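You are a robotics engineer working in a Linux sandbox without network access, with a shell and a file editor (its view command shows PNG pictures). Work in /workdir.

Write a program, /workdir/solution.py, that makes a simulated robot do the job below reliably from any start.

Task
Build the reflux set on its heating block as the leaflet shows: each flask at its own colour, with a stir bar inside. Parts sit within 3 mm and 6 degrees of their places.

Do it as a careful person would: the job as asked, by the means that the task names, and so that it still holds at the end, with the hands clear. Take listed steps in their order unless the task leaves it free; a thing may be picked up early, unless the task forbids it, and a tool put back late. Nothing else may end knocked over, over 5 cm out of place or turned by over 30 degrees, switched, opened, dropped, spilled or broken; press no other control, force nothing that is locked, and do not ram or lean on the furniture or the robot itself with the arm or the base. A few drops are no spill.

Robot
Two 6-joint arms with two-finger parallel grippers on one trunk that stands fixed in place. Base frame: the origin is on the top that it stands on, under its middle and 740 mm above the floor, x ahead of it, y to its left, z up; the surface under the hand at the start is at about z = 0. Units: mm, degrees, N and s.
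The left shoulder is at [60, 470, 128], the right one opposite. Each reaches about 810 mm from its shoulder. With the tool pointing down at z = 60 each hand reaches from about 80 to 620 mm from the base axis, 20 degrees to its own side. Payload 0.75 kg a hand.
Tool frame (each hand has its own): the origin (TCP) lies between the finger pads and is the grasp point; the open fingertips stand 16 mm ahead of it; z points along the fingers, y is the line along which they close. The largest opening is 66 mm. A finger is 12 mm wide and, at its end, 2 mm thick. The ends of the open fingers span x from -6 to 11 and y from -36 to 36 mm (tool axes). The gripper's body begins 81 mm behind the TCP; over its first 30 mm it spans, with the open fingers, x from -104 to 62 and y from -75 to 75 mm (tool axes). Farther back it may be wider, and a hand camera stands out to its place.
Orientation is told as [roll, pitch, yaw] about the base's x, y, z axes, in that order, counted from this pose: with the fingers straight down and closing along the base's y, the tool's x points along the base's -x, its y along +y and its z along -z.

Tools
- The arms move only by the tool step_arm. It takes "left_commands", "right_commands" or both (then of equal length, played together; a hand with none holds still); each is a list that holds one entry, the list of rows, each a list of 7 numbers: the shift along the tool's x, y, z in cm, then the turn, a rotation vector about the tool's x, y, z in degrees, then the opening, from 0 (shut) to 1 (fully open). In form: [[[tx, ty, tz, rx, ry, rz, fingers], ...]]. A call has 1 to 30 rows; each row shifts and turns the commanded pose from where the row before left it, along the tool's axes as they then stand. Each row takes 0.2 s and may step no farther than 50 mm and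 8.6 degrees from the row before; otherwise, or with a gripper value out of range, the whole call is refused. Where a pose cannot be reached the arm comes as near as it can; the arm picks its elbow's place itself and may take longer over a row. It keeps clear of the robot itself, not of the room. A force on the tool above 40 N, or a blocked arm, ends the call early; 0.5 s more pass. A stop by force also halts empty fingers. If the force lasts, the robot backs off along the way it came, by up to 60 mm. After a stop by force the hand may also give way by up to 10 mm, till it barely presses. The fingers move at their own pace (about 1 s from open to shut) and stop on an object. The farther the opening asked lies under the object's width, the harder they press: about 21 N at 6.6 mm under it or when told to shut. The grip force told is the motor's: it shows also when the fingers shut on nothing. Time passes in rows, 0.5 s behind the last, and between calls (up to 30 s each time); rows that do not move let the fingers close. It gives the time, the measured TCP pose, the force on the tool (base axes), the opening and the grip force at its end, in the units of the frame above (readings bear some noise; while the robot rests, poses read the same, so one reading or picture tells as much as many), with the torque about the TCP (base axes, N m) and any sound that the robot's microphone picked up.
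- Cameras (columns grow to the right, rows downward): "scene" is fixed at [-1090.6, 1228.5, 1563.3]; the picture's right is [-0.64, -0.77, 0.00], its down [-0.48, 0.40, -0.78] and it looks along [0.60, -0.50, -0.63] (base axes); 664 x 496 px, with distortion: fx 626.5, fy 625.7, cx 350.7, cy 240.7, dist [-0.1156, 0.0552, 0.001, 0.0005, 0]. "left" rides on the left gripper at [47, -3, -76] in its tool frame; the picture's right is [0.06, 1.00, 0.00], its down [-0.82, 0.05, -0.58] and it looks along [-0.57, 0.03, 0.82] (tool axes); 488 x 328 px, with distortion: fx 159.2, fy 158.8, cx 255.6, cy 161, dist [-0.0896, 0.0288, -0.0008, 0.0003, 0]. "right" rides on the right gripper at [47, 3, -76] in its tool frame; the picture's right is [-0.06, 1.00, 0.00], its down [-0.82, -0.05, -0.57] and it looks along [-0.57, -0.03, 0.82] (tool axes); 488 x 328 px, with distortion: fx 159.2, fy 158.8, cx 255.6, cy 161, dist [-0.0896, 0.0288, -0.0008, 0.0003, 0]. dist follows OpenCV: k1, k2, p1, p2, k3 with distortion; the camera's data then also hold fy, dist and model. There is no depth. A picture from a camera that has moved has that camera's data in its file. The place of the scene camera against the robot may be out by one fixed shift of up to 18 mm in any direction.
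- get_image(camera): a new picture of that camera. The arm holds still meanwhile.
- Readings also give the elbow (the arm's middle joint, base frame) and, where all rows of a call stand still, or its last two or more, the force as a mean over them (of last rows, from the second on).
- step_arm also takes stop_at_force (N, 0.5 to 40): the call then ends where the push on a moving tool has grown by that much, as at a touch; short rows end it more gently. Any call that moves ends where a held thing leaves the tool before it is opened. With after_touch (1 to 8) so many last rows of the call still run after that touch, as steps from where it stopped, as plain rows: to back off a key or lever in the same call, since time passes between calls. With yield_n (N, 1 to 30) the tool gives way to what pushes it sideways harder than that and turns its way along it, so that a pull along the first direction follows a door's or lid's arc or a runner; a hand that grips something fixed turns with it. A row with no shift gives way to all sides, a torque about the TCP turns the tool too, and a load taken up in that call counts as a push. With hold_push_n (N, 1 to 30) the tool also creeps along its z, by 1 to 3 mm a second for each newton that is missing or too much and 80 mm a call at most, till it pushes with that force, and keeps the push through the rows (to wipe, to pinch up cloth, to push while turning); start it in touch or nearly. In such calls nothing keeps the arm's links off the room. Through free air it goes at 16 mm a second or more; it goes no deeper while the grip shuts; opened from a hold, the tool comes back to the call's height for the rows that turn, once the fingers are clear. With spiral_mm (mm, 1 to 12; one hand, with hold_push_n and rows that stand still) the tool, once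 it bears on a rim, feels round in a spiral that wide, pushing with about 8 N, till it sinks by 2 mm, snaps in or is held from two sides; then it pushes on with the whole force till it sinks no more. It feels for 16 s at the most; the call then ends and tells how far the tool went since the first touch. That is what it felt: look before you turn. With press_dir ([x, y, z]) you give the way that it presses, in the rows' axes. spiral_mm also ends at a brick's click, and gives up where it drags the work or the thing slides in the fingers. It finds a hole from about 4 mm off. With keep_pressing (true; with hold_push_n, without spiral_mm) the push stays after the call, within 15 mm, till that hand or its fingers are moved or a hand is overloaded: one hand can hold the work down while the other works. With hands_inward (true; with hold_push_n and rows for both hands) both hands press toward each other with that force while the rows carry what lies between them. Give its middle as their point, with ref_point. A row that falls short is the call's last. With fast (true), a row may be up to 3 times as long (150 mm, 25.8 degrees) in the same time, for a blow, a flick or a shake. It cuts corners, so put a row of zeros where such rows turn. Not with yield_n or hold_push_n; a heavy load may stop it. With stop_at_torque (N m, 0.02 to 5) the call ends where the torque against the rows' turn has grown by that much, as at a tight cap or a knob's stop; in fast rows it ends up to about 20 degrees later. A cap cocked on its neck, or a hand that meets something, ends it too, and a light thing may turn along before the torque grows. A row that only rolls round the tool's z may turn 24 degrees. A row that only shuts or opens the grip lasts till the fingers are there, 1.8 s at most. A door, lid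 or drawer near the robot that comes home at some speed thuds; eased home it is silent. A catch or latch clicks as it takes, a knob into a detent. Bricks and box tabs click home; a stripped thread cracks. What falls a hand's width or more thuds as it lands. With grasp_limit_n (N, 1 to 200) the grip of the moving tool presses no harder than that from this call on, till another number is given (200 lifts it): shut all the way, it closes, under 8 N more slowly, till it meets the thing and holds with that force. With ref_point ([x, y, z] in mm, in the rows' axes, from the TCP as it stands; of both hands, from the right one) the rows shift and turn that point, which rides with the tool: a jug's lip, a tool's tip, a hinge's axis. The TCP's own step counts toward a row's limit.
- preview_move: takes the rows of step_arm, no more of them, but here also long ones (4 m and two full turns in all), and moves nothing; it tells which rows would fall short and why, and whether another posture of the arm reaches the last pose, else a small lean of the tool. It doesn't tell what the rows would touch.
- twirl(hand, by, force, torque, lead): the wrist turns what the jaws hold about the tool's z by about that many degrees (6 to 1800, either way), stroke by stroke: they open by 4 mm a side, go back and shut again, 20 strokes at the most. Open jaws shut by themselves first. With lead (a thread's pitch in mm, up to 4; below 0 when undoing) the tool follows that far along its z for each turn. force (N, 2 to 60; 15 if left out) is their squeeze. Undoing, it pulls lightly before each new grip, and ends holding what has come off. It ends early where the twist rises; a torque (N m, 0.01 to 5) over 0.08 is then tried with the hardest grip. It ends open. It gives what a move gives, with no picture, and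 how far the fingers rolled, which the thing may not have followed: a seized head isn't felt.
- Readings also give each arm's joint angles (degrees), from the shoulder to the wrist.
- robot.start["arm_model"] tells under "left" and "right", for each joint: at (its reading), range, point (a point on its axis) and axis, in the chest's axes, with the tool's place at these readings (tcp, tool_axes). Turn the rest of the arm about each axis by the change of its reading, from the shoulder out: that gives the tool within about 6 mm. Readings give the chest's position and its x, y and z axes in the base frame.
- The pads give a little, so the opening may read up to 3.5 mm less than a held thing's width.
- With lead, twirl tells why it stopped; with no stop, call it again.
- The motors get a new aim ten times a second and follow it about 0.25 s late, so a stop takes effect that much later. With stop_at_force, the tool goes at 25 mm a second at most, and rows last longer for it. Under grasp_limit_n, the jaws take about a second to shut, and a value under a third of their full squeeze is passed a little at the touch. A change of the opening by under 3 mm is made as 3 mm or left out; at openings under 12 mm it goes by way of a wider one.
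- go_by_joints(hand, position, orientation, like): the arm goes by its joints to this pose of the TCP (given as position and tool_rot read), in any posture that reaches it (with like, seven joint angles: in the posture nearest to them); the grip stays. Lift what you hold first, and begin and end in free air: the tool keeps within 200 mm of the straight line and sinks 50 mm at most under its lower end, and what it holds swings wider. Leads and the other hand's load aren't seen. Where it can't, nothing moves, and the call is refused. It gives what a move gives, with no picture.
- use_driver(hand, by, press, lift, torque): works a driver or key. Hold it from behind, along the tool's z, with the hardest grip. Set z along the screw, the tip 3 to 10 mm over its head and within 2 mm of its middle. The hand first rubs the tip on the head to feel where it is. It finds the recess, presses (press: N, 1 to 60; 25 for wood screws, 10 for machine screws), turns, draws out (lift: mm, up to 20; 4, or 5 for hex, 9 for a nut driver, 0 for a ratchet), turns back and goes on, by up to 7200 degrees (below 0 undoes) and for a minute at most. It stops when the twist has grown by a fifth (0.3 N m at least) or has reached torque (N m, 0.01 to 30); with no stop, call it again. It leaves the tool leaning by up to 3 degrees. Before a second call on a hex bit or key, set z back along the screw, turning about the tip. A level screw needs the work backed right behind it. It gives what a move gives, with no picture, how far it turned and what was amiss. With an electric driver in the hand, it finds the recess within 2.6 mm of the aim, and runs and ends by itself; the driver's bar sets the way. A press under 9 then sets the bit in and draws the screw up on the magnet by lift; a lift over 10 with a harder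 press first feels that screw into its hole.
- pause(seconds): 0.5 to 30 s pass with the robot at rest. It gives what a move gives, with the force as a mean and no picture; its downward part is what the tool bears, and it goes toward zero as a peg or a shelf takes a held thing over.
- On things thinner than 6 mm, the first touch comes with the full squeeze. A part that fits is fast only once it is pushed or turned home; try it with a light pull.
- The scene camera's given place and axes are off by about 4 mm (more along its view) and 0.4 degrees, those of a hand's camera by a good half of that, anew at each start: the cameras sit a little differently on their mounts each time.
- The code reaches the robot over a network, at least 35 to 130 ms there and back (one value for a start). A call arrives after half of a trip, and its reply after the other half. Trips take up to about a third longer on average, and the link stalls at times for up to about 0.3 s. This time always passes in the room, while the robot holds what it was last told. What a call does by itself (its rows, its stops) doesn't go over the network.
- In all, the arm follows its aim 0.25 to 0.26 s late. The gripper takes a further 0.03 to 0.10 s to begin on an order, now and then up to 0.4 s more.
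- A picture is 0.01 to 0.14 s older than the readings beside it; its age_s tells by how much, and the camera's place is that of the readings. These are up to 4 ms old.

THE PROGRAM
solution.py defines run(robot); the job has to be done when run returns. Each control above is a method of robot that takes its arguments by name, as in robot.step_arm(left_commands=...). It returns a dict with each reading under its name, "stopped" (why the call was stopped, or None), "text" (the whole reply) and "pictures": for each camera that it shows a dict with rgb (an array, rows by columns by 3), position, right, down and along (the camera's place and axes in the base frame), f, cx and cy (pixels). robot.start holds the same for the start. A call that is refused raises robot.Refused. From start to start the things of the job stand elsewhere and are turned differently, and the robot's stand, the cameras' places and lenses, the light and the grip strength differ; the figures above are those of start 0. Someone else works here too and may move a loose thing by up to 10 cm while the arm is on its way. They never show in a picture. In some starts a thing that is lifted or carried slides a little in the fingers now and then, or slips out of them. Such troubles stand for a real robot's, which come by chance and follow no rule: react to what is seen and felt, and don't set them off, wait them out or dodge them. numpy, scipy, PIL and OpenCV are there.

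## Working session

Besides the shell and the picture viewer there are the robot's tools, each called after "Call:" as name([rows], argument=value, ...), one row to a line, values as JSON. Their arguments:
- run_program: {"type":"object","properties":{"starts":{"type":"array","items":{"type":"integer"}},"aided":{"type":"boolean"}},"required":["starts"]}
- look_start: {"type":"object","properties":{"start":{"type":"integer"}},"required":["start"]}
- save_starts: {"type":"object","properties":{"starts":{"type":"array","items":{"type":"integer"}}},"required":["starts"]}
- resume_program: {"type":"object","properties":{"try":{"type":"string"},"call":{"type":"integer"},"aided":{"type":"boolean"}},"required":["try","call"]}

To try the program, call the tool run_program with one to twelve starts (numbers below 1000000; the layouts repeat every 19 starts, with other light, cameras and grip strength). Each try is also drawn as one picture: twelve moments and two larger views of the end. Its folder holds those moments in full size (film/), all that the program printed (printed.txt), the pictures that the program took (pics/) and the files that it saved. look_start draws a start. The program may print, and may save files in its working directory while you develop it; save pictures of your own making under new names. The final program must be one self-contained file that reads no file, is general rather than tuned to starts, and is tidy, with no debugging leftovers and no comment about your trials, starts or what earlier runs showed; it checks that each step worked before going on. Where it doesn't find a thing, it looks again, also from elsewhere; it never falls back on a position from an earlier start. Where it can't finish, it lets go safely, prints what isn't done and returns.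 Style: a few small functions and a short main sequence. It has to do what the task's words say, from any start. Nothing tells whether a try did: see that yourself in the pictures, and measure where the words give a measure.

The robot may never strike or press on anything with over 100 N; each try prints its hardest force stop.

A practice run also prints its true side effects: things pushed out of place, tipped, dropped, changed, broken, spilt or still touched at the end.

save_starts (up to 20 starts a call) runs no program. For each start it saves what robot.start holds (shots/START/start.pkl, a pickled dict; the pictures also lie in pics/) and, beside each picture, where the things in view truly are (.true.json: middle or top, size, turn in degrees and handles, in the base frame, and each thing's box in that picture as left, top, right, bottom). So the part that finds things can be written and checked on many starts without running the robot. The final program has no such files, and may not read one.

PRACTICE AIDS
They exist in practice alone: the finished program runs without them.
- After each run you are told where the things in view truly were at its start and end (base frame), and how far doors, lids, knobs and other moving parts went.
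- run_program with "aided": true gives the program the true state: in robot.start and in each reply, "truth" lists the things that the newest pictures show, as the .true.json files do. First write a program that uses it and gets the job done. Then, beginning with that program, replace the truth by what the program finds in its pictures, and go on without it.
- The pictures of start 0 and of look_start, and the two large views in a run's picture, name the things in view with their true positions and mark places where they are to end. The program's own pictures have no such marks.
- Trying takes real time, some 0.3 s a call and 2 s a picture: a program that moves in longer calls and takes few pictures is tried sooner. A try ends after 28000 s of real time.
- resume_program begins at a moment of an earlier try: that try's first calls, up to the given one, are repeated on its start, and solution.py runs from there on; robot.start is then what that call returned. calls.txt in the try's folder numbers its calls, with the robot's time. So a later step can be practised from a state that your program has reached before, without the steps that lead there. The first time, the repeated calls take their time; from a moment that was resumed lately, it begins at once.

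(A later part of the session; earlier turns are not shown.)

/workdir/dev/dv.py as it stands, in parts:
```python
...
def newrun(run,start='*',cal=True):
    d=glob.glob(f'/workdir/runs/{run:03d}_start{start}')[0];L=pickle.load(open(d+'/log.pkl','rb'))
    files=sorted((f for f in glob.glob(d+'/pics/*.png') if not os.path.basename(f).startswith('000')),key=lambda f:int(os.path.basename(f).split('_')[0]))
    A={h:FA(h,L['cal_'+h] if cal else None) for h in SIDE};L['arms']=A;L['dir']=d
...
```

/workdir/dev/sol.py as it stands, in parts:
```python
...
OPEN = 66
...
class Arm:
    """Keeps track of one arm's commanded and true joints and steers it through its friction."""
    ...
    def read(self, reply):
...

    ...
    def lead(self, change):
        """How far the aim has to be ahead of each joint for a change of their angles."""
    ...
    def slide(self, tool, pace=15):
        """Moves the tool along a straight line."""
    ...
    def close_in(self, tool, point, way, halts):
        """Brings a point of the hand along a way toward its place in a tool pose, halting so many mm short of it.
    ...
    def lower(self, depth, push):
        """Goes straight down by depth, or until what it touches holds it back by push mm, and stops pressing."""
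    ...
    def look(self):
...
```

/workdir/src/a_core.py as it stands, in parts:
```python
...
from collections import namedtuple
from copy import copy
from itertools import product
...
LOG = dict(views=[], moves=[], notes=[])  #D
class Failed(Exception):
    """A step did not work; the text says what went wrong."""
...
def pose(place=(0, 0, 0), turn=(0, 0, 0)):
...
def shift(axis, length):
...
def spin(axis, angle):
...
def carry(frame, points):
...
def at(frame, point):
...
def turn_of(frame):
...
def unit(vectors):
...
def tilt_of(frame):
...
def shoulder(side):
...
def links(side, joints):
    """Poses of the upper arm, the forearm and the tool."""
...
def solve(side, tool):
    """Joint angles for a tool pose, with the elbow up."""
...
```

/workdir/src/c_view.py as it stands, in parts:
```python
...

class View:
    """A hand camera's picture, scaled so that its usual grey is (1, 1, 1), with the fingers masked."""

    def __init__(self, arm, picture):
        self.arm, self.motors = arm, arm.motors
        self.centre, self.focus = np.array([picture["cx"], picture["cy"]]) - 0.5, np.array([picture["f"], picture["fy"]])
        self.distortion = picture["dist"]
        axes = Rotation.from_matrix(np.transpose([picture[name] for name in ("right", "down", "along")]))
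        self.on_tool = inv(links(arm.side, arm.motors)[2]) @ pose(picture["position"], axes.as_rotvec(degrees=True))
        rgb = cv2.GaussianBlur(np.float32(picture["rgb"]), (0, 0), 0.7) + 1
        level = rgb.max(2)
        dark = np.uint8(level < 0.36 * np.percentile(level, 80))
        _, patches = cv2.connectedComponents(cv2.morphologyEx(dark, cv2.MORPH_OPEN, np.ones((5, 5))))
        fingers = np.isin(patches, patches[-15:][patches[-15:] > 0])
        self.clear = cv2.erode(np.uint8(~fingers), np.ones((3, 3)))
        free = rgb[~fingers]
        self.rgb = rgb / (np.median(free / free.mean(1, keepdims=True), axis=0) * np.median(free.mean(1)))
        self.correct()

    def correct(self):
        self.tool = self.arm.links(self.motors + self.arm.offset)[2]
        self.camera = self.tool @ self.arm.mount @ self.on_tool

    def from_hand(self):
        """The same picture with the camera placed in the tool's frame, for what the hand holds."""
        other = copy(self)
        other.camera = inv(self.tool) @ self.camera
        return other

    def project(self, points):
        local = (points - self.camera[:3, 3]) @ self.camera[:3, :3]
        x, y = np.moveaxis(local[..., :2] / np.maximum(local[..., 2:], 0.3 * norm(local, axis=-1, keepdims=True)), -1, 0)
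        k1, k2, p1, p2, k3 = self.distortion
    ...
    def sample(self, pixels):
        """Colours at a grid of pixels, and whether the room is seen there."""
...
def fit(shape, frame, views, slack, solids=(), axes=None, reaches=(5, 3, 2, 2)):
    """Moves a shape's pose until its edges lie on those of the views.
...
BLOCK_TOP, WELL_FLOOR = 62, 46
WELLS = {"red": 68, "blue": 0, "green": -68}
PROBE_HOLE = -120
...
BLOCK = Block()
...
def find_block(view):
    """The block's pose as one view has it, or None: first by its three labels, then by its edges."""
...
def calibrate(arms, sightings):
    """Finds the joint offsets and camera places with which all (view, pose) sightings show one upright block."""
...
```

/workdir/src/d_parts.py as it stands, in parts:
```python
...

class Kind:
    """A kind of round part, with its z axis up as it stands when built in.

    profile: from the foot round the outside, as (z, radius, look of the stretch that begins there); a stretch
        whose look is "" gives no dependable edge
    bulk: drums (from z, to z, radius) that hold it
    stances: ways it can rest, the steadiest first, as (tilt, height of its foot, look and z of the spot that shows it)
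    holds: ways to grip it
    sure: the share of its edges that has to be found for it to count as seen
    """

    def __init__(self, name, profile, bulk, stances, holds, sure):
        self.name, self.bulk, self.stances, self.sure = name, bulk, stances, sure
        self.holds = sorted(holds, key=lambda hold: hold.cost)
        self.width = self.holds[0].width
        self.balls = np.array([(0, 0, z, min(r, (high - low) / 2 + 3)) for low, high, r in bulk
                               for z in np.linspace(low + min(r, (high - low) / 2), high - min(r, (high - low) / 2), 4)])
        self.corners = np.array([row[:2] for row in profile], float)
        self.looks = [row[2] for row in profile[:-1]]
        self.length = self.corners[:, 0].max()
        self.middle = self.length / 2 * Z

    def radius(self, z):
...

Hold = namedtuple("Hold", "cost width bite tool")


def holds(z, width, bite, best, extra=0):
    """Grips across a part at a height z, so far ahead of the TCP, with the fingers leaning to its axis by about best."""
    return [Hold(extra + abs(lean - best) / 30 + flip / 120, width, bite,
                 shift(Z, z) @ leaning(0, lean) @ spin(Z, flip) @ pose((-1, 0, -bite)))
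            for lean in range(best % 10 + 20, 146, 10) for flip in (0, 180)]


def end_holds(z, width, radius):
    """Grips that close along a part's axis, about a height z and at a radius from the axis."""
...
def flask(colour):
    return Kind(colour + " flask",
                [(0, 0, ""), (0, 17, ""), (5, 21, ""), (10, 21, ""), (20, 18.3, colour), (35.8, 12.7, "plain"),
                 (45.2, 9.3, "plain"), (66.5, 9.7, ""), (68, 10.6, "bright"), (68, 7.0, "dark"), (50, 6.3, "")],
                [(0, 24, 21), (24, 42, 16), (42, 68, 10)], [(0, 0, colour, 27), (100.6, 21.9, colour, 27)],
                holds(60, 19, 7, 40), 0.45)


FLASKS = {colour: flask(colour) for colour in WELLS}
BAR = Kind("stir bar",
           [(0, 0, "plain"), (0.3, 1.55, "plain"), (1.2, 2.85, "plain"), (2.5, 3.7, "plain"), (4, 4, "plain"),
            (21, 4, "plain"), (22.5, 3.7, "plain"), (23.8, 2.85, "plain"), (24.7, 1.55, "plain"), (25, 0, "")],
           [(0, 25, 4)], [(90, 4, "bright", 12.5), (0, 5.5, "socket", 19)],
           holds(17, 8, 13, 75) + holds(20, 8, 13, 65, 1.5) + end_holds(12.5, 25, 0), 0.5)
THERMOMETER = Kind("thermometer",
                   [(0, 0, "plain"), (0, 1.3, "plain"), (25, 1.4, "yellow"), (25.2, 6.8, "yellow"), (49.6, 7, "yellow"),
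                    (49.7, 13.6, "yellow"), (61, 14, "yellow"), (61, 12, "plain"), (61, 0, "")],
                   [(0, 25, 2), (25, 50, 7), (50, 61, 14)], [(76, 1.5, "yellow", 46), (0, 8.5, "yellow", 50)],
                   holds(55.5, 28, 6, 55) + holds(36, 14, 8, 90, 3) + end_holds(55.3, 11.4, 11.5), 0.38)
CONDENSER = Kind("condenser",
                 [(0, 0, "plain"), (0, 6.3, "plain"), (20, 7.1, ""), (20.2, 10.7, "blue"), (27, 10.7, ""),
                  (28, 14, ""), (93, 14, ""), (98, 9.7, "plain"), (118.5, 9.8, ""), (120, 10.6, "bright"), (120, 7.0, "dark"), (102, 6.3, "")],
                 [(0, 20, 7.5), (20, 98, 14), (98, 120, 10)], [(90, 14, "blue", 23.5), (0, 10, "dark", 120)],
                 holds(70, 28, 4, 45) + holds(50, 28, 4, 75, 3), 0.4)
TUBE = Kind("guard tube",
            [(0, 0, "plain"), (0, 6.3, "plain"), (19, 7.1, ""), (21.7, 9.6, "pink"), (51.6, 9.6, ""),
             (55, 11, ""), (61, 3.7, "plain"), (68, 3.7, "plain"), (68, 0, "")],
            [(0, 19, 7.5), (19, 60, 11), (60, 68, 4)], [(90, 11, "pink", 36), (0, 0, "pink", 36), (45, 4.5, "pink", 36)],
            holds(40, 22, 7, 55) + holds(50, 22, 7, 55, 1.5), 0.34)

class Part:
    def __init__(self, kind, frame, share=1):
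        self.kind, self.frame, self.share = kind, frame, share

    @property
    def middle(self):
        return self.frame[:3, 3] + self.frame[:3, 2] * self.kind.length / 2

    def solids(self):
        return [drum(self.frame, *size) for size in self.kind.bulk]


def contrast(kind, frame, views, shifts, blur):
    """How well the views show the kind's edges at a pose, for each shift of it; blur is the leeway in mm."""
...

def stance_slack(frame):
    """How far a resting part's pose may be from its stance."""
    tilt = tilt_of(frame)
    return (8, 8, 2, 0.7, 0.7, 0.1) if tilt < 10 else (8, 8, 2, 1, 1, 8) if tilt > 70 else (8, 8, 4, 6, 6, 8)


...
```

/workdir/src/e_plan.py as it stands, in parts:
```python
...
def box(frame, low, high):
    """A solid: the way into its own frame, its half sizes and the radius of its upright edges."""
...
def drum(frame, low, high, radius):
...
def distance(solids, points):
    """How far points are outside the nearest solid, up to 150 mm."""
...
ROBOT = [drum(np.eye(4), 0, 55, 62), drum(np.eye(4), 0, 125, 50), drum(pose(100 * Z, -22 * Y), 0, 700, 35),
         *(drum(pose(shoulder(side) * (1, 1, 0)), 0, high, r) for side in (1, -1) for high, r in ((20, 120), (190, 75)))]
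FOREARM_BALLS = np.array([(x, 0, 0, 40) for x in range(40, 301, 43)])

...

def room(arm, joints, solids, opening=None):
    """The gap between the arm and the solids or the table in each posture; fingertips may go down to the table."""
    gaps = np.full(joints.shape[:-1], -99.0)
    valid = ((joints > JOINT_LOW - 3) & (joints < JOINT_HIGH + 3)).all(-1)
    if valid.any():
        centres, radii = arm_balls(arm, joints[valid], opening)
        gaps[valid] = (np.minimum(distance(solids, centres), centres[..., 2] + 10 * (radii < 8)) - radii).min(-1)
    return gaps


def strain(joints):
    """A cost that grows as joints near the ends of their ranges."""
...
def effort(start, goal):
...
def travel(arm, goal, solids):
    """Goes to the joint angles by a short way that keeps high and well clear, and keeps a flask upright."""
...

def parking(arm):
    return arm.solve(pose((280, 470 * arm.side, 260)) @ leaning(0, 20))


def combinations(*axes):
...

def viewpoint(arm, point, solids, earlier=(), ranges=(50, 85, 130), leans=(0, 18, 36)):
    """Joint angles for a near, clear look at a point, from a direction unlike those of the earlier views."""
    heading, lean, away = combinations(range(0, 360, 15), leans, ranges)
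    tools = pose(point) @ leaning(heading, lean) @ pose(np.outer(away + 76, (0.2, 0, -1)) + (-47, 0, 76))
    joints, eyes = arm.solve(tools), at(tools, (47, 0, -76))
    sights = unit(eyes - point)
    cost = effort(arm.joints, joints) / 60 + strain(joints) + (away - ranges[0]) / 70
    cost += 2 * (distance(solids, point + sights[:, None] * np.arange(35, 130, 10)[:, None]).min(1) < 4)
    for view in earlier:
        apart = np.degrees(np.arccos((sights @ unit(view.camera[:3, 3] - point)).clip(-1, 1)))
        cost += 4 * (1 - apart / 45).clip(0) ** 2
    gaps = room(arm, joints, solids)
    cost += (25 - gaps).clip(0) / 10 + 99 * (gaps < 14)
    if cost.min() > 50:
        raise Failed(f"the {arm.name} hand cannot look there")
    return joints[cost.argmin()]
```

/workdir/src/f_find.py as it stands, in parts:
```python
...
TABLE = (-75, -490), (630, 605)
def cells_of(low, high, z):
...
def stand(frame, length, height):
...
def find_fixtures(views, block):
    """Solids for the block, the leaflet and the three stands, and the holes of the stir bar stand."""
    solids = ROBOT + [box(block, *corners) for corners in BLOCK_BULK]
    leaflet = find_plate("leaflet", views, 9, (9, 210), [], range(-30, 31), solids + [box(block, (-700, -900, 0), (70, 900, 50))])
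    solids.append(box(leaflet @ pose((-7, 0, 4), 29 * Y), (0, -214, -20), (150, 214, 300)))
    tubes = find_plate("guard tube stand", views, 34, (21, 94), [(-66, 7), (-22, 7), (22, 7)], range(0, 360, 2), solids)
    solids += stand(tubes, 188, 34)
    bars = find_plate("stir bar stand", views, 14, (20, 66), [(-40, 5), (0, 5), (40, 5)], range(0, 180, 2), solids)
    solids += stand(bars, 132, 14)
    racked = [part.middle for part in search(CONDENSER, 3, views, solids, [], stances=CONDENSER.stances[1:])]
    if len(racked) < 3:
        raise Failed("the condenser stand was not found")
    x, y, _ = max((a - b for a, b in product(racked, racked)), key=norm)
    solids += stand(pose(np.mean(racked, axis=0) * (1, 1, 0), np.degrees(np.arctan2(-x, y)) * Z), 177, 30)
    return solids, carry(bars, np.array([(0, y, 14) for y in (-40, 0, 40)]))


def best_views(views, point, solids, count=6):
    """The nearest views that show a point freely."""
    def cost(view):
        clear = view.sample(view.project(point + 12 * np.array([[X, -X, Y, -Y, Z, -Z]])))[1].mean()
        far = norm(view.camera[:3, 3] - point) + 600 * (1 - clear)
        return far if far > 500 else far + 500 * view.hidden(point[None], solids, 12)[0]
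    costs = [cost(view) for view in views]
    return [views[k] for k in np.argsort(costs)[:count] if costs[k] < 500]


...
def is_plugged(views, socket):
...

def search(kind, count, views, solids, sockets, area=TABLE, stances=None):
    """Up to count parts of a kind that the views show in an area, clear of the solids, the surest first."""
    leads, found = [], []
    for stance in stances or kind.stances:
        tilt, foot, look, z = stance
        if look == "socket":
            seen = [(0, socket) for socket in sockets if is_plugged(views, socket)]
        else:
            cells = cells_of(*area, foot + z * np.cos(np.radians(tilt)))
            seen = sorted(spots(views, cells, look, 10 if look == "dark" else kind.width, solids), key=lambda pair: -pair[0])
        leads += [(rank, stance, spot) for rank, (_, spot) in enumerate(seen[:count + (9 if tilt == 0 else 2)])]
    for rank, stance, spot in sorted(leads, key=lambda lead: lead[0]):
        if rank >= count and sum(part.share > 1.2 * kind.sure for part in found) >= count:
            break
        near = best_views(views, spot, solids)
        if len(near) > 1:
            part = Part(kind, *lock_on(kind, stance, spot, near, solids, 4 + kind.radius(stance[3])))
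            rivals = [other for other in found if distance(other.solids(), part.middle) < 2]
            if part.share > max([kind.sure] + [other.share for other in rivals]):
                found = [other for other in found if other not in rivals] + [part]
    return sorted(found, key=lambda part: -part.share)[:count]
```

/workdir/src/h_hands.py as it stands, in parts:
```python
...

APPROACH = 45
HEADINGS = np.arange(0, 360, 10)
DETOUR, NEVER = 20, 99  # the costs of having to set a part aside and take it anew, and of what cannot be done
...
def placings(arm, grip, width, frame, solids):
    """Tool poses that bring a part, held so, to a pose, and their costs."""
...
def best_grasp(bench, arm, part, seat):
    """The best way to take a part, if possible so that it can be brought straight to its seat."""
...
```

View /workdir/v/a.png

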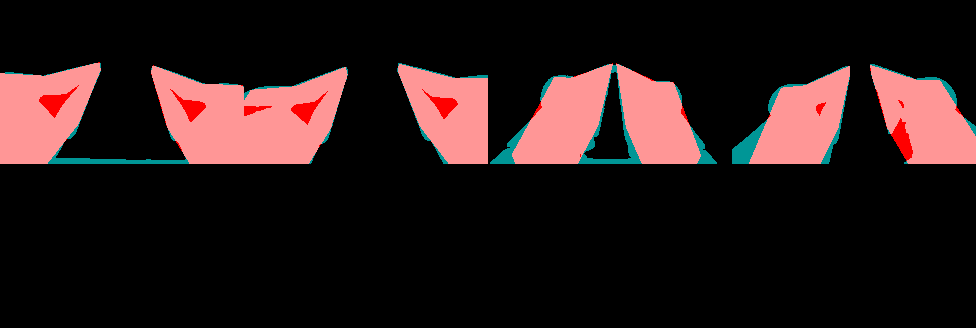

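```bash
cd /workdir; cp -r src dev/src_run17; python3 - <<'E'
def edit(p,*pairs):
    s=open('src/'+p).read()
    for a,b in pairs:
        assert s.count(a)==1,(p,a,s.count(a));s=s.replace(a,b)
    open('src/'+p,'w').write(s)
edit('c_view.py',
('''class View:
''','''FINGER = np.array([(10, 1, 10), (14, 30, -30), (28, 24, -50), (-5, 44, -69), (-50, 32, -85), (-30, 10, -44), (-3, 1, 15)])


class View:
'''),
('''        rgb = cv2.GaussianBlur(np.float32(picture["rgb"]), (0, 0), 0.7) + 1
        level = rgb.max(2)
        dark = np.uint8(level < 0.36 * np.percentile(level, 80))
        _, patches = cv2.connectedComponents(cv2.morphologyEx(dark, cv2.MORPH_OPEN, np.ones((5, 5))))
        fingers = np.isin(patches, patches[-15:][patches[-15:] > 0])
        self.clear = cv2.erode(np.uint8(~fingers), np.ones((3, 3)))
        free = rgb[~fingers]
        self.rgb = rgb / (np.median(free / free.mean(1, keepdims=True), axis=0) * np.median(free.mean(1)))
        self.correct()
''','''        self.correct()
        rgb = cv2.GaussianBlur(np.float32(picture["rgb"]), (0, 0), 0.7) + 1
        self.clear = self.beside_fingers(rgb.max(2))
        free = rgb[self.clear > 0]
        self.rgb = rgb / (np.median(free / free.mean(1, keepdims=True), axis=0) * np.median(free.mean(1)))

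    def beside_fingers(self, level):
        """A mask of what lies outside the fingers' outlines and the dark patches that join them."""
        outlines = np.zeros(level.shape, np.uint8)
        for side in (1, -1):
            cv2.fillPoly(outlines, [np.int32(self.from_hand().project((FINGER + self.arm.gap / 2 * Y) * (1, side, 1)))], 1)
        dark = cv2.morphologyEx(np.uint8(level < 0.36 * np.percentile(level, 80)), cv2.MORPH_OPEN, np.ones((5, 5)))
        patches = cv2.connectedComponents(dark | outlines)[1]
        return cv2.erode(np.uint8(~np.isin(patches, patches[outlines > 0])), np.ones((3, 3)))
'''),
("self.camera = self.tool @ self.arm.mount @ self.on_tool\n\n    def from_hand(self):\n        \"\"\"The same picture with the camera placed in the tool's frame, for what the hand holds.\"\"\"\n        other = copy(self)\n        other.camera = inv(self.tool) @ self.camera\n        return other\n",
 "self.camera = self.tool @ self.arm.mount @ self.on_tool\n\n    def moved(self, change):\n        other = copy(self)\n        other.camera = change @ self.camera\n        return other\n\n    def from_hand(self):\n        \"\"\"The same picture with the camera placed in the tool's frame, for what the hand holds.\"\"\"\n        return self.moved(inv(self.tool))\n"))
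edit('d_parts.py',
('''    stances: ways it can rest, the steadiest first, as (tilt, height of its foot, look and z of the spot that shows it)
    holds: ways to grip it
    sure: the share of its edges that has to be found for it to count as seen
    """

    def __init__(self, name, profile, bulk, stances, holds, sure):
        self.name, self.bulk, self.stances, self.sure = name, bulk, stances, sure
''','''    stances: ways it can rest, the steadiest first, as (tilt, height of its foot, look and z of the spot that shows it,
        share of its edges that has to be found for it to count as seen)
    holds: ways to grip it
    """

    def __init__(self, name, profile, bulk, stances, holds):
        self.name, self.bulk, self.stances = name, bulk, [Stance(*stance) for stance in stances]
        self.sure = min(stance.sure for stance in self.stances)
'''),
('class Kind:','Stance = namedtuple("Stance", "tilt foot look z sure")\nHold = namedtuple("Hold", "cost width bite tool")\n\n\nclass Kind:'),
('''Hold = namedtuple("Hold", "cost width bite tool")


def holds(''','def holds('),
('[(0, 0, colour, 27), (100.6, 21.9, colour, 27)],\n                holds(60, 19, 7, 40), 0.45)','[(0, 0, colour, 27, 0.45), (100.6, 21.9, colour, 27, 0.45)],\n                holds(60, 19, 7, 40))'),
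('[(90, 4, "bright", 12.5), (0, 5.5, "socket", 19)]','[(90, 4, "bright", 12.5, 0.62), (0, 5.5, "socket", 19, 0.42)]'),
('end_holds(12.5, 25, 0), 0.5)','end_holds(12.5, 25, 0))'),
('[(76, 1.5, "yellow", 46), (0, 8.5, "yellow", 50)]','[(76, 1.5, "yellow", 46, 0.38), (0, 8.5, "yellow", 50, 0.38)]'),
('end_holds(55.3, 11.4, 11.5), 0.38)','end_holds(55.3, 11.4, 11.5))'),
('[(0, 20, 7.5), (20, 98, 14), (98, 120, 10)], [(90, 14, "blue", 23.5), (0, 10, "dark", 120)],','[(0, 20, 7.5), (20, 98, 14), (98, 120, 10)], [(90, 14, "blue", 23.5, 0.38), (0, 10, "dark", 120, 0.38)],'),
('holds(50, 28, 4, 75, 3), 0.4)','holds(50, 28, 4, 75, 3))'),
('[(0, 19, 7.5), (19, 60, 11), (60, 68, 4)], [(90, 11, "pink", 36), (0, 0, "pink", 36), (45, 4.5, "pink", 36)],','[(0, 19, 7.5), (19, 60, 11), (60, 68, 4)],\n            [(90, 11, "pink", 36, 0.34), (0, 0, "pink", 36, 0.3), (45, 4.5, "pink", 36, 0.38)],'),
('holds(50, 22, 7, 55, 1.5), 0.34)','holds(50, 22, 7, 55, 1.5))'),
('''    def solids(self):
        return [drum(self.frame''','''    @property
    def stance(self):
        return min(self.kind.stances, key=lambda stance: abs(stance.tilt - tilt_of(self.frame)))

    def solids(self):
        return [drum(self.frame'''))
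s=open('src/d_parts.py').read();i=s.index('def stance_slack(')
s=s[:i]+'''def likeliest(kind, frames, shifts, views, blur):
    """The poses, each with the best of the shifts, in order of how well the views show the kind there."""
    scores = np.array([contrast(kind, frame, views, shifts, blur) for frame in frames])
    return [pose(shifts[scores[k].argmax()]) @ frames[k] for k in np.argsort(-scores.max(1))]


def best_fit(kind, frames, views, *arguments):
    return max((fit(kind, frame, views, *arguments) for frame in frames), key=lambda pair: pair[1])


def stance_slack(frame):
    """How far a resting part's pose may be from its stance."""
    tilt = tilt_of(frame)
    return (8, 8, 2, 0.7, 0.7, 0.1) if tilt < 10 else (8, 8, 2, 1, 1, 8) if tilt > 70 else (8, 8, 4, 6, 6, 8)


def lock_on(kind, stance, spot, views, solids, within):
    """The best fitting pose of a part that rests in a stance with its spot near a point, and the share of edges found."""
    step = max(2, within / 4)
    headings = np.arange(0, 1 if stance.tilt == 0 else 180 if kind is BAR else 360, 15)
    frames = shift(Z, stance.foot) @ spin(Z, headings) @ spin(Y, stance.tilt)
    frames = pose((spot - at(frames, stance.z * Z)) * (1, 1, 0)) @ frames
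    ranked = likeliest(kind, frames, combinations(*2 * [np.arange(-within, within + 0.1, step)], [0]).T, views[:4], 0.8 * step)
    second = [frame for frame in ranked if frame[:2, 2] @ ranked[0][:2, 2] < -0.3] or frames
    return best_fit(kind, (ranked[0], second[0]), views, stance_slack(frames[0]), solids)
'''
open('src/d_parts.py','w').write(s)

edit('e_plan.py',
('''def room(arm,''','''def arm_solids(arm, tool):
    """Solids round the fingers, the hand and the forearm at a tool pose."""
    fore = arm.links(arm.solve(tool))[1]
    return [box(tool, (-12, -45, -75), (16, 45, 16)), box(tool, (-115, -85, -240), (68, 85, -70)), drum(fore @ spin(Y, 90), 0, 340, 45)]


def room(arm,'''),
('''def parking(arm):''','''def back_off(arm, solids):
    """Draws the hand back or up, whichever leaves more room, unless it is in free air."""
    if room(arm, arm.joints[None], solids)[0] < 15:
        ways = np.array([-APPROACH * arm.tool[:3, 2], 25 * Z - 30 * arm.tool[:3, 2], APPROACH * Z])
        tools = pose(np.multiply.outer(np.linspace(0.15, 1, 7), ways)) @ arm.tool
        crowding = (15 - room(arm, arm.solve(tools), solids)).clip(0) ** 2
        arm.slide(tools[-1, (crowding.sum(0) * (1, 1.3, 1.3)).argmin()], 12)


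def parking(arm):'''),
('FOREARM_BALLS = ','APPROACH = 45\nFOREARM_BALLS = '),
('''earlier=(), ranges=(50, 85, 130), leans=(0, 18, 36)):
    """Joint angles for a near, clear look at a point, from a direction unlike those of the earlier views."""''',
'''earlier=(), ranges=(50, 85, 130), leans=(0, 18, 36), along=np.zeros(3)):
    """Joint angles for a near, clear look at a point: along a given line, or unlike the earlier views."""'''),
("(away - ranges[0]) / 70\n","(away - ranges[0]) / 70 - 8 * np.abs(sights @ along)\n"))

s=open('src/f_find.py').read()
a=s.index('    racked = [');b=s.index('def best_views')
s=s[:a]+'''    racked = search(CONDENSER, 3, views, solids, [], CONDENSER.stances[1:])
    if len(racked) < 2:
        raise Failed("the condenser stand was not found")
    one, other = max(product(*2 * [[part.middle * (1, 1, 0) for part in racked]]), key=lambda pair: norm(pair[0] - pair[1]))
    x, y, _ = one - other
    solids += stand(pose((one + other) / 2, np.degrees(np.arctan2(-x, y)) * Z), 287 - min(np.hypot(x, y), 110), 30)
    return solids, carry(bars, np.array([(0, y, 14) for y in (-40, 0, 40)])), racked


'''+s[b:]
s=s.replace('"""Solids for the block, the leaflet and the three stands, and the holes of the stir bar stand."""','"""Solids for the block, the leaflet and the stands, the stir bar stand\'s holes, and the condensers in their stand."""')
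s=s[:s.index('def search(')]+'''def is_buried(part, solids):
    balls = part.kind.balls
    return (distance(solids, carry(part.frame, balls[:, :3])) < balls[:, 3] / 4 - 1).any()


def search(kind, count, views, solids, sockets, stances=None):
    """Up to count parts of a kind that the views show on the table, clear of the solids, the surest first."""
    leads, found = [], []
    for stance in stances or kind.stances:
        if stance.look == "socket":
            seen = [(0, socket) for socket in sockets if is_plugged(views, socket)]
        else:
            cells = cells_of(*TABLE, stance.foot + stance.z * np.cos(np.radians(stance.tilt)))
            seen = spots(views, cells, stance.look, 10 if stance.look == "dark" else kind.width, solids)
        seen = sorted(seen, key=lambda pair: -pair[0])[:count + (11 if stance.tilt == 0 else 5)]
        leads += [(rank, stance, spot) for rank, (_, spot) in enumerate(seen)]
    for rank, stance, spot in sorted(leads, key=lambda lead: lead[0]):
        if rank >= count and sum(part.share > 1.2 * part.stance.sure for part in found) >= count:
            break
        near = best_views(views, spot, solids)
        if len(near) > 1:
            part = Part(kind, *lock_on(kind, stance, spot, near, solids, 4 + kind.radius(stance.z)))
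            rivals = [other for other in found if distance(other.solids(), part.middle) < 2]
            if part.share > max([stance.sure] + [other.share for other in rivals]) and not (stance.tilt and is_buried(part, solids)):
                found = [other for other in found if other not in rivals] + [part]
    return sorted(found, key=lambda part: part.stance.sure - part.share)[:count]
'''
open('src/f_find.py','w').write(s)
edit('h_hands.py',('APPROACH = 45\n',''))
E
cat > src/g_job.py <<'E'


# ---------------------------------------------------------------- what is known of the table

UNSEEN = ROBOT + [box(np.eye(4), (-150, -600, 0), (700, 600, 140)), box(np.eye(4), (480, -600, 0), (700, 600, 280))]
PATCHES = (300, 70), (450, 70), (450, 250), (430, 430), (280, 450), (300, 260), (160, 330), (10, 270), (30, 140), (160, 130)
COUNTS = {**dict.fromkeys(FLASKS.values(), 1), THERMOMETER: 1, CONDENSER: 3, TUBE: 3, BAR: 3}


class Bench:
    """The arms, the fixed things, and the parts: loose, built in, or lost near a last known pose."""

    def __init__(self, robot):
        self.arms = [Arm(robot, "left", 1), Arm(robot, "right", -1)]
        self.block, self.fixtures, self.sockets, self.surveys = None, UNSEEN, [], 0
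        self.loose, self.built, self.lost = [], [], []

    def other(self, arm):
        return self.arms[arm is self.arms[0]]

    def missing(self, kind):
        return COUNTS[kind] - sum(part.kind is kind for part in self.loose + self.built)

    def lose(self, part):
        self.loose = [other for other in self.loose if other is not part]
        self.lost.append(part)

    def things(self, without=None):
        return self.fixtures + [solid for part in self.loose + self.built if part is not without for solid in part.solids()]

    def solids(self, arm):
        """All that an arm has to keep clear of, with the ground on which a lost part may stand."""
        other = self.other(arm)
        unseen = [drum(pose(part.middle * (1, 1, 0)), 0, 70, 120) for part in self.lost]
        load = Part(other.load.kind, other.tool @ other.grip).solids() if other.load else []
        return self.things() + unseen + arm_solids(other, other.tool) + load

    def park(self, arm):
        if effort(arm.joints, parking(arm)) > 5:
            travel(arm, parking(arm), self.solids(arm))

    def go(self, arm, joints):
        self.park(self.other(arm))
        travel(arm, joints, self.solids(arm))

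    def peer(self, arm, point, count=1, earlier=(), **options):
        """Views of a point, from directions unlike one another and unlike those of the earlier views."""
        self.park(self.other(arm))
        views = []
        for _ in range(count):
            self.go(arm, viewpoint(arm, point, self.solids(arm), [*earlier, *views], **options))
            views.append(arm.look())
        return views


def sight_block(bench, arm):
    """Views of the block from many sides, with its pose in each."""
    views = []
    for x, y in product((270, 170, 370), (50, -70, 170)):
        views += bench.peer(arm, np.array([x, y, BLOCK_TOP]), ranges=(160, 200), leans=(0, 15))
        frame = find_block(views[-1])
        if frame is not None:
            break
    else:
        raise Failed("the block was not found")
    sightings = [(views[-1], frame)]
    for k in range(16):
        point = at(frame, (0, (-40, 30)[k % 2], BLOCK_TOP))
        views += bench.peer(arm, point, earlier=views, ranges=(120, 150, 190), leans=(-20, 0, 20, 35, 50))
        seen = find_block(views[-1])
        if seen is not None:
            sightings.append((views[-1], seen))
        if len(sightings) == 9:
            return sightings
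    raise Failed(f"the {arm.name} camera does not see the block well")


def survey(bench, arm):
    """Views of the arm's half of the table and of where parts were lost on it; each survey stands a little elsewhere."""
    aside, views = at(spin(Z, 70 * bench.surveys), 25 * X) * (bench.surveys > 1), []
    bench.surveys += 1
    lost = [(part.middle * (1, 1, 0), 4) for part in bench.lost if part.middle[1] * arm.side > -100]
    for point, count in lost + [((x, y * arm.side, 0), 2) for x, y in PATCHES]:
        with suppress(Failed):
            views += bench.peer(arm, aside + point + 20 * Z, count, ranges=(170, 210, 250), leans=(0, 15, 30))
    return views


def take_stock(bench, views):
    """Forgets the loose parts that the views do not show in their places, and finds those that are missing."""
    for part in list(bench.loose):
        others = bench.things(without=part)
        near = best_views(views, part.middle, others)
        if len(near) > 2 and fit(part.kind, part.frame, near, stance_slack(part.frame), others)[1] < part.kind.sure / 2:
            print("  gone", part.kind.name, part.middle)  #D
            bench.loose.remove(part)
    known = len(bench.loose)  #D
    for kind in filter(bench.missing, COUNTS):
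        bench.loose += search(kind, bench.missing(kind), views, bench.things(), bench.sockets)
    for part in bench.loose[known:]: print("  loose", part.kind.name, part.middle, "%.0f %.2f" % (tilt_of(part.frame), part.share))  #D


def restock(bench):
    """Searches the table, twice if need be, for parts that are missing."""
    for _ in range(2):
        if any(map(bench.missing, COUNTS)):
            take_stock(bench, [view for arm in bench.arms for view in survey(bench, arm)])
    bench.lost = []


def explore(bench):
    """Calibrates the arms on the block and finds everything else on the table."""
    sightings, views = [], []
    for arm in bench.arms:
        sightings += sight_block(bench, arm)
        views += survey(bench, arm)
    bench.block = calibrate(bench.arms, sightings)
    views += [view for view, _ in sightings]
    for view in views:
        view.correct()
    try:
        bench.fixtures, bench.sockets, bench.loose = find_fixtures(views, bench.block)
    except Failed:
        views += [view for arm in bench.arms for view in survey(bench, arm)]
        bench.fixtures, bench.sockets, bench.loose = find_fixtures(views, bench.block)
    take_stock(bench, views)
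    restock(bench)
E
sed -i 's/^from copy import copy/from contextlib import suppress\nfrom copy import copy/' src/a_core.py
cat > src/i_moves.py <<'E'


# ---------------------------------------------------------------- picking

def measure(bench, part, views):
    """Finds a loose part anew in close views, near the place where it was."""
    kind, stance, others = part.kind, part.stance, bench.things(without=part)
    frame, share = fit(kind, part.frame, views, stance_slack(part.frame), others)
    print(f"   measure {share:.2f} moved {Part(kind, frame).middle - part.middle}")  #D
    if share < 1.3 * stance.sure:
        again = lock_on(kind, stance, at(part.frame, stance.z * Z), views, others, 16)
        frame, share = max((frame, share), again, key=lambda pair: pair[1])
        print(f"   again {share:.2f} moved {Part(kind, frame).middle - part.middle}")  #D
    if share < stance.sure:
        bench.lose(part)
        raise Failed(f"the {kind.name} is no longer where it was")
    part.frame = frame


def reach_for(bench, arm, part, seat):
    """Looks at a part closely and brings the open fingers round it. Gives the grasp."""
    kind, others = part.kind, bench.things(without=part)
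    arm.opening = OPEN
    sight = {"leans": (35, 50), "ranges": (80, 110, 150)} if tilt_of(part.frame) < 30 else {"leans": (-15, 5, 25)}
    views = bench.peer(arm, part.middle, 2, **sight)
    measure(bench, part, views)
    grasp = best_grasp(bench, arm, part, seat)
    if grasp.cost >= NEVER:
        raise Failed(f"the {kind.name} cannot be gripped")
    print(f"   grasp {grasp.cost:.1f} w {grasp.hold.width}/{grasp.opening} lean {180 - tilt_of(grasp.hold.tool):.0f} {grasp.tool[:3, 2]} view {len(LOG['views'])}")  #D
    arm.fingers(grasp.opening)
    bench.go(arm, arm.solve(grasp.tool @ shift(Z, -APPROACH)))
    arm.slide(grasp.tool @ shift(Z, -24))
    last, slack = arm.look(), stance_slack(grasp.frame)
    print(f"   last {fit(kind, grasp.frame, [last], slack, others)[1]:.2f}", end="")  #D
    if fit(kind, grasp.frame, [last], slack, others)[1] < kind.sure / 2:
        raise Failed(f"the {kind.name} is not in front of the fingers")
    part.frame = fit(kind, grasp.frame, views + [last], slack, others)[0]
    tool = part.frame @ inv(grasp.frame) @ grasp.tool
    arm.close_in(tool, grasp.hold.bite * Z, tool[:3, 2], (14, 6, 0))
    if (inv(tool) @ arm.tool)[2, 3] < -0.7:
        arm.close_in(tool, grasp.hold.bite * Z, tool[:3, 2], (-0.3,))
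    return grasp._replace(tool=tool)


def is_holding(arm):
    return -5 < arm.gap - arm.hold.width < 3


def check_hold(arm):
    if not is_holding(arm):
        raise Failed(f"the {arm.load.kind.name} has left the fingers")


def measure_grip(arm, views):
    """Finds how the load sits in the fingers, from views placed in the tool's frame. One view tells little of its depth."""
    kind, pads = arm.load.kind, shift(Z, arm.hold.bite)
    fingers = [box(shift(Y, side * (arm.gap / 2 + 6)), (-6, -6, -60), (11, 6, 16)) for side in (1, -1)]
    loose, tight = (3, 0.5, 3, 0.3, 5, 0.3), (0.15, 0.3, 0.15, 0.2, 3, 0.2)
    grip, share = fit(kind, arm.grip, views, loose if len(views) > 1 else tight, fingers, pads)
    print(f"   grip{len(views)} {share:.2f} {grip[:3, 3] - arm.grip[:3, 3]} {turn_of(grip @ inv(arm.grip))[1]:.1f}", end="")  #D
    if share < 0.6:
        frames = pads @ spin(Y, np.arange(-24, 25, 6)) @ inv(pads) @ arm.grip
        axis = arm.grip[:3, 2]
        shifts = combinations(np.arange(-kind.length // 3, 11, 2), range(-8, 9, 2)).T @ [axis, np.cross(axis, Y)]
        slid = best_fit(kind, likeliest(kind, frames, shifts, views, 1.6)[:3], views, loose, fingers, pads)
        print(f" slid {slid[1]:.2f} {slid[0][:3, 3] - arm.grip[:3, 3]} {turn_of(slid[0] @ inv(arm.grip))[1]:.1f}", end="")  #D
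        if slid[1] > max(0.45, share + 0.3 / len(views)):
            grip = slid[0]
            print(" TAKEN", end="")  #D
    print()  #D
    arm.grip = grip


def pick(bench, arm, part, seat):
    grasp = reach_for(bench, arm, part, seat)
    arm.hold, error = grasp.hold, inv(arm.tool) @ grasp.tool
    arm.fingers(0)
    print(f" err {error[:3, 3]} {turn_of(error)} gap {arm.gap}")  #D
    if not is_holding(arm):
        arm.fingers(grasp.opening)
        raise Failed(f"the fingers did not get hold of the {part.kind.name}")
    bench.loose.remove(part)
    arm.load, arm.grip = part, pose(error[:3, 3] * (1, 0, 1), turn_of(error) * Y) @ inv(grasp.tool) @ part.frame
    arm.slide(shift(Z, 35) @ arm.tool, 10)
    check_hold(arm)
    if part.kind is not BAR:
        measure_grip(arm, [arm.look().from_hand()])


# ---------------------------------------------------------------- placing

HOVER = 30


class Seat:
    """A place in the set: what belongs there, the part that bears it, its foot's point in that part, and its depth."""

    def __init__(self, kind, host, point, depth):
        self.kind, self.host, self.point, self.depth = kind, host, point, depth

    @property
    def frame(self):
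        return pose(at(self.host.frame, self.point))


def upright_at(arm, point):
    """The tool pose that stands the load's foot on a point, with the hand on the side where it is now."""
    return pose(point, turn_of(arm.tool @ arm.grip) * Z) @ inv(arm.grip)


def hover(bench, arm, seat):
    """Brings the load over its seat, looking at that from both sides on the way. Gives the views."""
    tools, costs = placings(arm, arm.grip, arm.hold.width, seat.frame, bench.things())
    joints = arm.solve(shift(Z, seat.depth + HOVER) @ tools)
    costs += effort(arm.joints, joints) / 150
    if costs.min() >= NEVER:
        raise Failed(f"the {seat.kind.name} cannot be brought to its place")
    best = costs.argmin()
    free = (room(arm, joints, bench.things()) > 8) & (strain(joints) < 2) & (effort(joints, joints[best]) < 45)
    sides = [[k % len(free) for k in range(best + 4 * side, best, -side) if free[k % len(free)]] for side in (1, -1)]
    print(f"   place {costs.min():.1f} {tools[best][:3, 2]} {joints[best].round()} view {len(LOG['views'])}")  #D
    views = []
    for k in sorted((side[0] for side in sides if side), key=lambda k: effort(arm.joints, joints[k])) + [best]:
        bench.go(arm, joints[k])
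        views.append(arm.look())
    return views


def side_view(bench, arm, seat):
    """The other hand's view of the load and its seat, along the line on which the fingers close; none if it cannot get there."""
    helper, seated = bench.other(arm), upright_at(arm, at(seat.frame, 0 * Z))
    solids = bench.solids(helper) + arm_solids(arm, seated) + arm_solids(arm, seated @ shift(Z, -APPROACH))
    try:
        joints = viewpoint(helper, at(seat.frame, (seat.depth + 15) * Z), solids, leans=(35, 50, 65), along=arm.tool[:3, 1])
        travel(helper, joints, solids)
    except Failed:
        print("   no side view")  #D
        return []
    return [helper.look()]


def take_aim(bench, arm, seat, views):
    """Measures the seat in the hand's own views, and the load against the seat with both cameras. Gives the seat's point."""
    host, sides = seat.host, side_view(bench, arm, seat)
    views.append(arm.look())
    check_hold(arm)
    others = bench.things(without=host)[len(bench.fixtures):] + Part(seat.kind, arm.tool @ arm.grip).solids()
    frame, share = fit(host.kind, host.frame, views, (1.5, 1.5, 0.5, 0.2, 0.2, 0.2), others)
    print(f"   host {share:.2f} moved {at(frame, seat.point) - at(host.frame, seat.point)}", end="")  #D
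    for k, side in enumerate(sides):
        seen, share = fit(host.kind, frame, [side], (2, 2, 2, 0.1, 0.1, 0.1), others)
        print(f" side {share:.2f} off {at(seen, seat.point) - at(frame, seat.point)} from {inv(arm.tool)[:3, :3] @ (side.camera[:3, 3] - at(frame, seat.point))}", end="")  #D
        sides[k] = side.moved(inv(arm.tool) @ frame @ inv(seen))
    print()  #D
    measure_grip(arm, [views[-1].from_hand(), *sides])
    return at(frame, seat.point)


def insert(bench, arm, seat):
    """Lowers the load into its seat; where it stays on the rim, lifts it, looks again and tries a little to one side."""
    kind, views, planned = seat.kind, hover(bench, arm, seat), arm.grip
    for forward, sideways in ((0, 0), (0, 0), (1.3, 0), (-1.3, 0), (0, 1.2), (0, -1.2), (2.6, 0), (-2.6, 0)):
        target = take_aim(bench, arm, seat, views)
        if norm((arm.grip - planned) @ (0, 0, 60, 1)) + norm((arm.grip - planned)[:3, 3]) > 14:
            views, planned = hover(bench, arm, seat), arm.grip
            continue
        ahead = unit(np.cross(arm.tool[:3, 1], Z))
        tool = upright_at(arm, target + forward * ahead + sideways * np.cross(Z, ahead))
        arm.slide(shift(Z, seat.depth + 14) @ tool)
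        arm.close_in(shift(Z, seat.depth) @ tool, arm.grip[:3, 3], -Z, (10, 6.5, 3.5))
        height = (arm.tool - tool)[2, 3]
        arm.lower(height + (0 if kind is BAR else 8), 8 if kind in FLASKS.values() else 5)
        print(f"   left {(arm.tool - tool) @ arm.grip[:, 3]}")  #D
        arm.look()  #D
        if (arm.tool - tool)[2, 3] < max(seat.depth / 3, 2):
            return
        arm.slide(shift(Z, seat.depth + 22) @ tool)
    raise Failed(f"the {kind.name} does not go into its place")


def let_go(bench, arm):
    """Opens the fingers and draws them clear. Gives the part, with the pose in which it was left."""
    part, arm.load = arm.load, None
    part.frame = arm.tool @ arm.grip
    arm.fingers(arm.hold.width + 14)
    back_off(arm, bench.solids(arm) + part.solids())
    return part


def free_spot(bench, arm, seat):
    """A tool pose that lays the load on a free spot of the table from which it is easily taken for its seat."""
    kind, best, things = arm.load.kind, (3 * NEVER, None), bench.things()
    spots = combinations(range(100, 481, 30), range(-400, 431, 30), [15]).T
    spots = spots[np.argsort(norm(spots - at(arm.tool, 0 * Z), axis=1) / 12 - distance(things, spots).clip(0, 110))]
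    tilt, foot = kind.stances[0][:2]
    for tried, (spot, heading) in enumerate(product(spots[:24:3], range(0, 360, 45))):
        frame = pose(spot * (1, 1, 0)) @ spin(Z, heading) @ pose((-kind.length / 2 * np.sin(np.radians(tilt)), 0, foot), tilt * Y)
        tools, costs = placings(arm, arm.grip, arm.hold.width, frame, things)
        costs += 10 * np.abs(tools[:, 2, 1]) + effort(arm.joints, arm.solve(tools)) / 150
        if costs.min() < min(NEVER, best[0]):
            onward = min(best_grasp(bench, other, Part(kind, frame), seat).cost for other in bench.arms)
            best = min(best, (costs.min() + onward, tools[costs.argmin()]), key=lambda pair: pair[0])
        if best[0] < 6 + tried / 3:
            break
    if best[1] is None:
        raise Failed(f"there is no free spot for the {kind.name}")
    return best[1]


def set_aside(bench, arm, seat):
    tool = free_spot(bench, arm, seat)
    print(f"   aside {Part(seat.kind, tool @ arm.grip).middle} {tool[:3, 2]}")  #D
    bench.go(arm, arm.solve(shift(Z, 40) @ tool))
    arm.slide(shift(Z, 10) @ tool)
    arm.lower(16, 3)
    bench.loose.append(let_go(bench, arm))


# ---------------------------------------------------------------- checking

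def shows_bar(bench, arm, flask):
    """Whether a stir bar shows as a dark spot on a flask's floor, seen down the neck from above or a little aslant."""
    rings = carry(spin(Z, np.arange(0, 360, 15)), np.array([(8.8, 0, 68), *((r, 0, 48) for r in (0, 1.5, 3, 4.2))]))
    for aside in ((0, 0), (17, 0), (0, 17), (-17, 0), (0, -17)):
        view, = bench.peer(arm, at(flask.frame, (*aside, 68)), leans=(-11.3,), ranges=(50, 75))
        frame, share = fit(flask.kind, flask.frame, [view], (2, 2, 0.3, 0.1, 0.1, 0.1))
        level = view.sample(view.project(carry(frame, rings)))[0].mean(2)
        print(f"   shade {level[:, 1:].min() / np.median(level[:, 0]):.2f} share {share:.2f}")  #D
        if share > flask.kind.sure and level[:, 1:].min() < 0.4 * np.median(level[:, 0]):
            return True
    return False


def inspect(bench, arm, seat, part):
    """Checks from three sides that a part sits in its seat; if not, it counts as loose or as lost."""
    kind, others = part.kind, bench.things()
    arm.opening = OPEN
    if kind is BAR:
        if not shows_bar(bench, arm, seat.host):
            bench.lose(part)
            raise Failed("the stir bar is not seen in the flask")
        part.frame = seat.host.frame
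        return
    left, part.frame = part.frame, seat.frame
    bench.loose.append(part)
    views = [arm.look()]
    views += bench.peer(arm, at(seat.frame, (kind.length - 25) * Z), 2, views, leans=(20, 35, 50))
    frame, share = best_fit(kind, (seat.frame, left), views, (3, 3, 3, 3, 3, 0.1), others)
    error = (frame - seat.frame)[:3, 3]
    print(f"   inspect {share:.2f} foot {error} tilt {tilt_of(frame):.1f}")  #D
    if share < kind.sure or frame[2, 3] - seat.frame[2, 3] > seat.depth + 5:
        part.frame = left
        bench.lose(part)
        raise Failed(f"the {kind.name} is not seen in its place")
    part.frame = frame
    if abs(error[2]) > 3 or norm(error) > 6 or tilt_of(frame) > 6:
        raise Failed(f"the {kind.name} does not sit right")
    bench.loose.remove(part)
E
cat > src/j_main.py <<'E'


# ---------------------------------------------------------------- the job

def free_hands(bench, seat):
    """Leaves both hands empty and in free air."""
    for arm in bench.arms:
        if arm.load and not is_holding(arm):
            bench.lose(let_go(bench, arm))
        back_off(arm, bench.things())
    for arm in bench.arms:
        if arm.load:
            set_aside(bench, arm, seat)


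def choose(bench, seat):
    """The arm and the part that are handiest for a seat; what has been tried counts against a pair."""
    def cost(choice):
        arm, part = choice
        far = norm(part.middle - shoulder(arm.side))
        return best_grasp(bench, arm, part, seat).cost + 8 * part.tries.count(arm) + far / 1000

    if bench.lost or not any(part.kind is seat.kind for part in bench.loose):
        restock(bench)
    choices = [(arm, part) for arm in bench.arms for part in bench.loose if part.kind is seat.kind]
    if not choices:
        raise Failed(f"no {seat.kind.name} was found")
    arm, part = min(choices, key=cost)
    part.tries.append(arm)
    print(f"{arm.robot.t:.0f} {part.kind.name} {arm.name} {part.middle} view {len(LOG['views'])} call {arm.robot.n}")  #D
    return arm, part


def bring(bench, seat):
    """Takes a part of the seat's kind and puts it in, or lays it down better. Gives it once it is in."""
    arm, part = choose(bench, seat)
    pick(bench, arm, part, seat)
    part.tries.clear()
    if placings(arm, arm.grip, arm.hold.width, seat.frame, bench.things())[1].min() > DETOUR:
        return set_aside(bench, arm, seat)
    try:
        insert(bench, arm, seat)
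    except Failed:
        arm.fingers(0)
        if is_holding(arm) or norm(at(arm.tool, arm.grip[:3, 3]) - at(seat.frame, 0 * Z)) > 100:
            raise
    inspect(bench, arm, seat, let_go(bench, arm))
    bench.built.append(part)
    return part


def install(bench, seat):
    for _ in range(9):
        try:
            part = bring(bench, seat)
            if part:
                return part
        except Failed as trouble:
            print(f"Trying again, since {trouble}.")
            free_hands(bench, seat)
    raise Failed(f"a {seat.kind.name} could not be built in")


def build(bench):
    block = Part(BLOCK, bench.block)
    flasks = [install(bench, Seat(FLASKS[colour], block, (0, y, WELL_FLOOR), 16)) for colour, y in WELLS.items()]
    for host in flasks:
        install(bench, Seat(BAR, host, 65 * Z, 3))
    install(bench, Seat(THERMOMETER, block, (0, PROBE_HOLE, 37), 25))
    condensers = [install(bench, Seat(CONDENSER, host, 48 * Z, 20)) for host in flasks]
    for host in condensers:
        install(bench, Seat(TUBE, host, 101 * Z, 19))


def run(robot):
    bench = Bench(robot)
    LOG["bench"] = bench  #D
    try:
        explore(bench)
        build(bench)
        print("The reflux set is built.")
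    except Failed as trouble:
        print(f"Stopped, since {trouble}.")
    for arm in bench.arms:
        bench.park(arm)
E
sed -i 's/self.kind, self.frame, self.share = kind, frame, share/self.kind, self.frame, self.share, self.tries = kind, frame, share, []/' src/d_parts.py
./build.sh; cd dev; cat > t.py <<'E'
from dv import *
L=newrun(17,217);v=L['view'](5)
for h,i in(('left',5),('right',40)):
  v=L['view'](i).from_hand()
  for g in(0,30,66):
    for side in(1,-1):
        P=(FINGER+g/2*Y)*(1,side,1);l=(P-v.camera[:3,3])@v.camera[:3,:3];print(h,g,side,(l[:,2]/norm(l,axis=1)))
E
python3 t.py; cat fake.py
```

```text
left 0 1 [0.98 0.87 0.74 0.48 0.44 0.82 0.99]
left 0 -1 [0.98 0.86 0.75 0.45 0.42 0.82 0.99]
left 30 1 [0.96 0.76 0.58 0.42 0.42 0.79 0.98]
left 30 -1 [0.96 0.74 0.56 0.38 0.4  0.78 0.98]
left 66 1 [0.92 0.65 0.45 0.36 0.39 0.74 0.94]
left 66 -1 [0.9  0.61 0.41 0.31 0.36 0.72 0.93]
right 0 1 [0.98 0.87 0.79 0.5  0.46 0.83 0.99]
right 0 -1 [0.98 0.89 0.79 0.53 0.48 0.84 0.99]
right 30 1 [0.96 0.77 0.62 0.42 0.43 0.8  0.98]
right 30 -1 [0.97 0.79 0.64 0.46 0.45 0.81 0.98]
right 66 1 [0.91 0.65 0.46 0.35 0.39 0.74 0.94]
right 66 -1 [0.93 0.68 0.5  0.4  0.42 0.76 0.95]
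"kinematic stand-in for planning tests"
from sol import *
import sol,pickle
class Fake:
    class Refused(Exception): pass
    def __init__(s): s.start=pickle.load(open('/workdir/shots/3/start.pkl','rb'));s.T={};s.t=0;s.g={'left':66,'right':66}
    def reply(s):
        r={'text':'','stopped':None,'t':s.t}
        for h,T in s.T.items(): r[h+'_position']=T[:3,3];r[h+'_tool_rot']=Rotation.from_matrix((T@DOWN)[:3,:3]).as_euler('xyz',degrees=True);r[h+'_finger_gap']=s.g[h]
        return r
    def go_by_joints(s,hand,position,orientation): s.T[hand]=pose(position)@DOWN;return s.reply()
    def step_arm(s,**k):
        for h in s.T:
            for r in k.get(h+'_commands',[[]])[0]:
                assert norm(r[:3])<5 and norm(r[3:6])<8.6,r
                s.T[h]=s.T[h]@pose(np.array(r[:3])*10,r[3:6]);s.t+=.2;s.g[h]=r[6]*66
        s.t+=.5;return s.reply()
    def get_image(s,camera):
        T=s.T[camera]@pose((47,0,-76),(-27.5,-27.5,87));p=dict(s.start['pictures'][camera]);p.update(position=T[:3,3],right=T[:3,0],down=T[:3,1],along=T[:3,2])
        return {**s.reply(),'pictures':{camera:p}}
```

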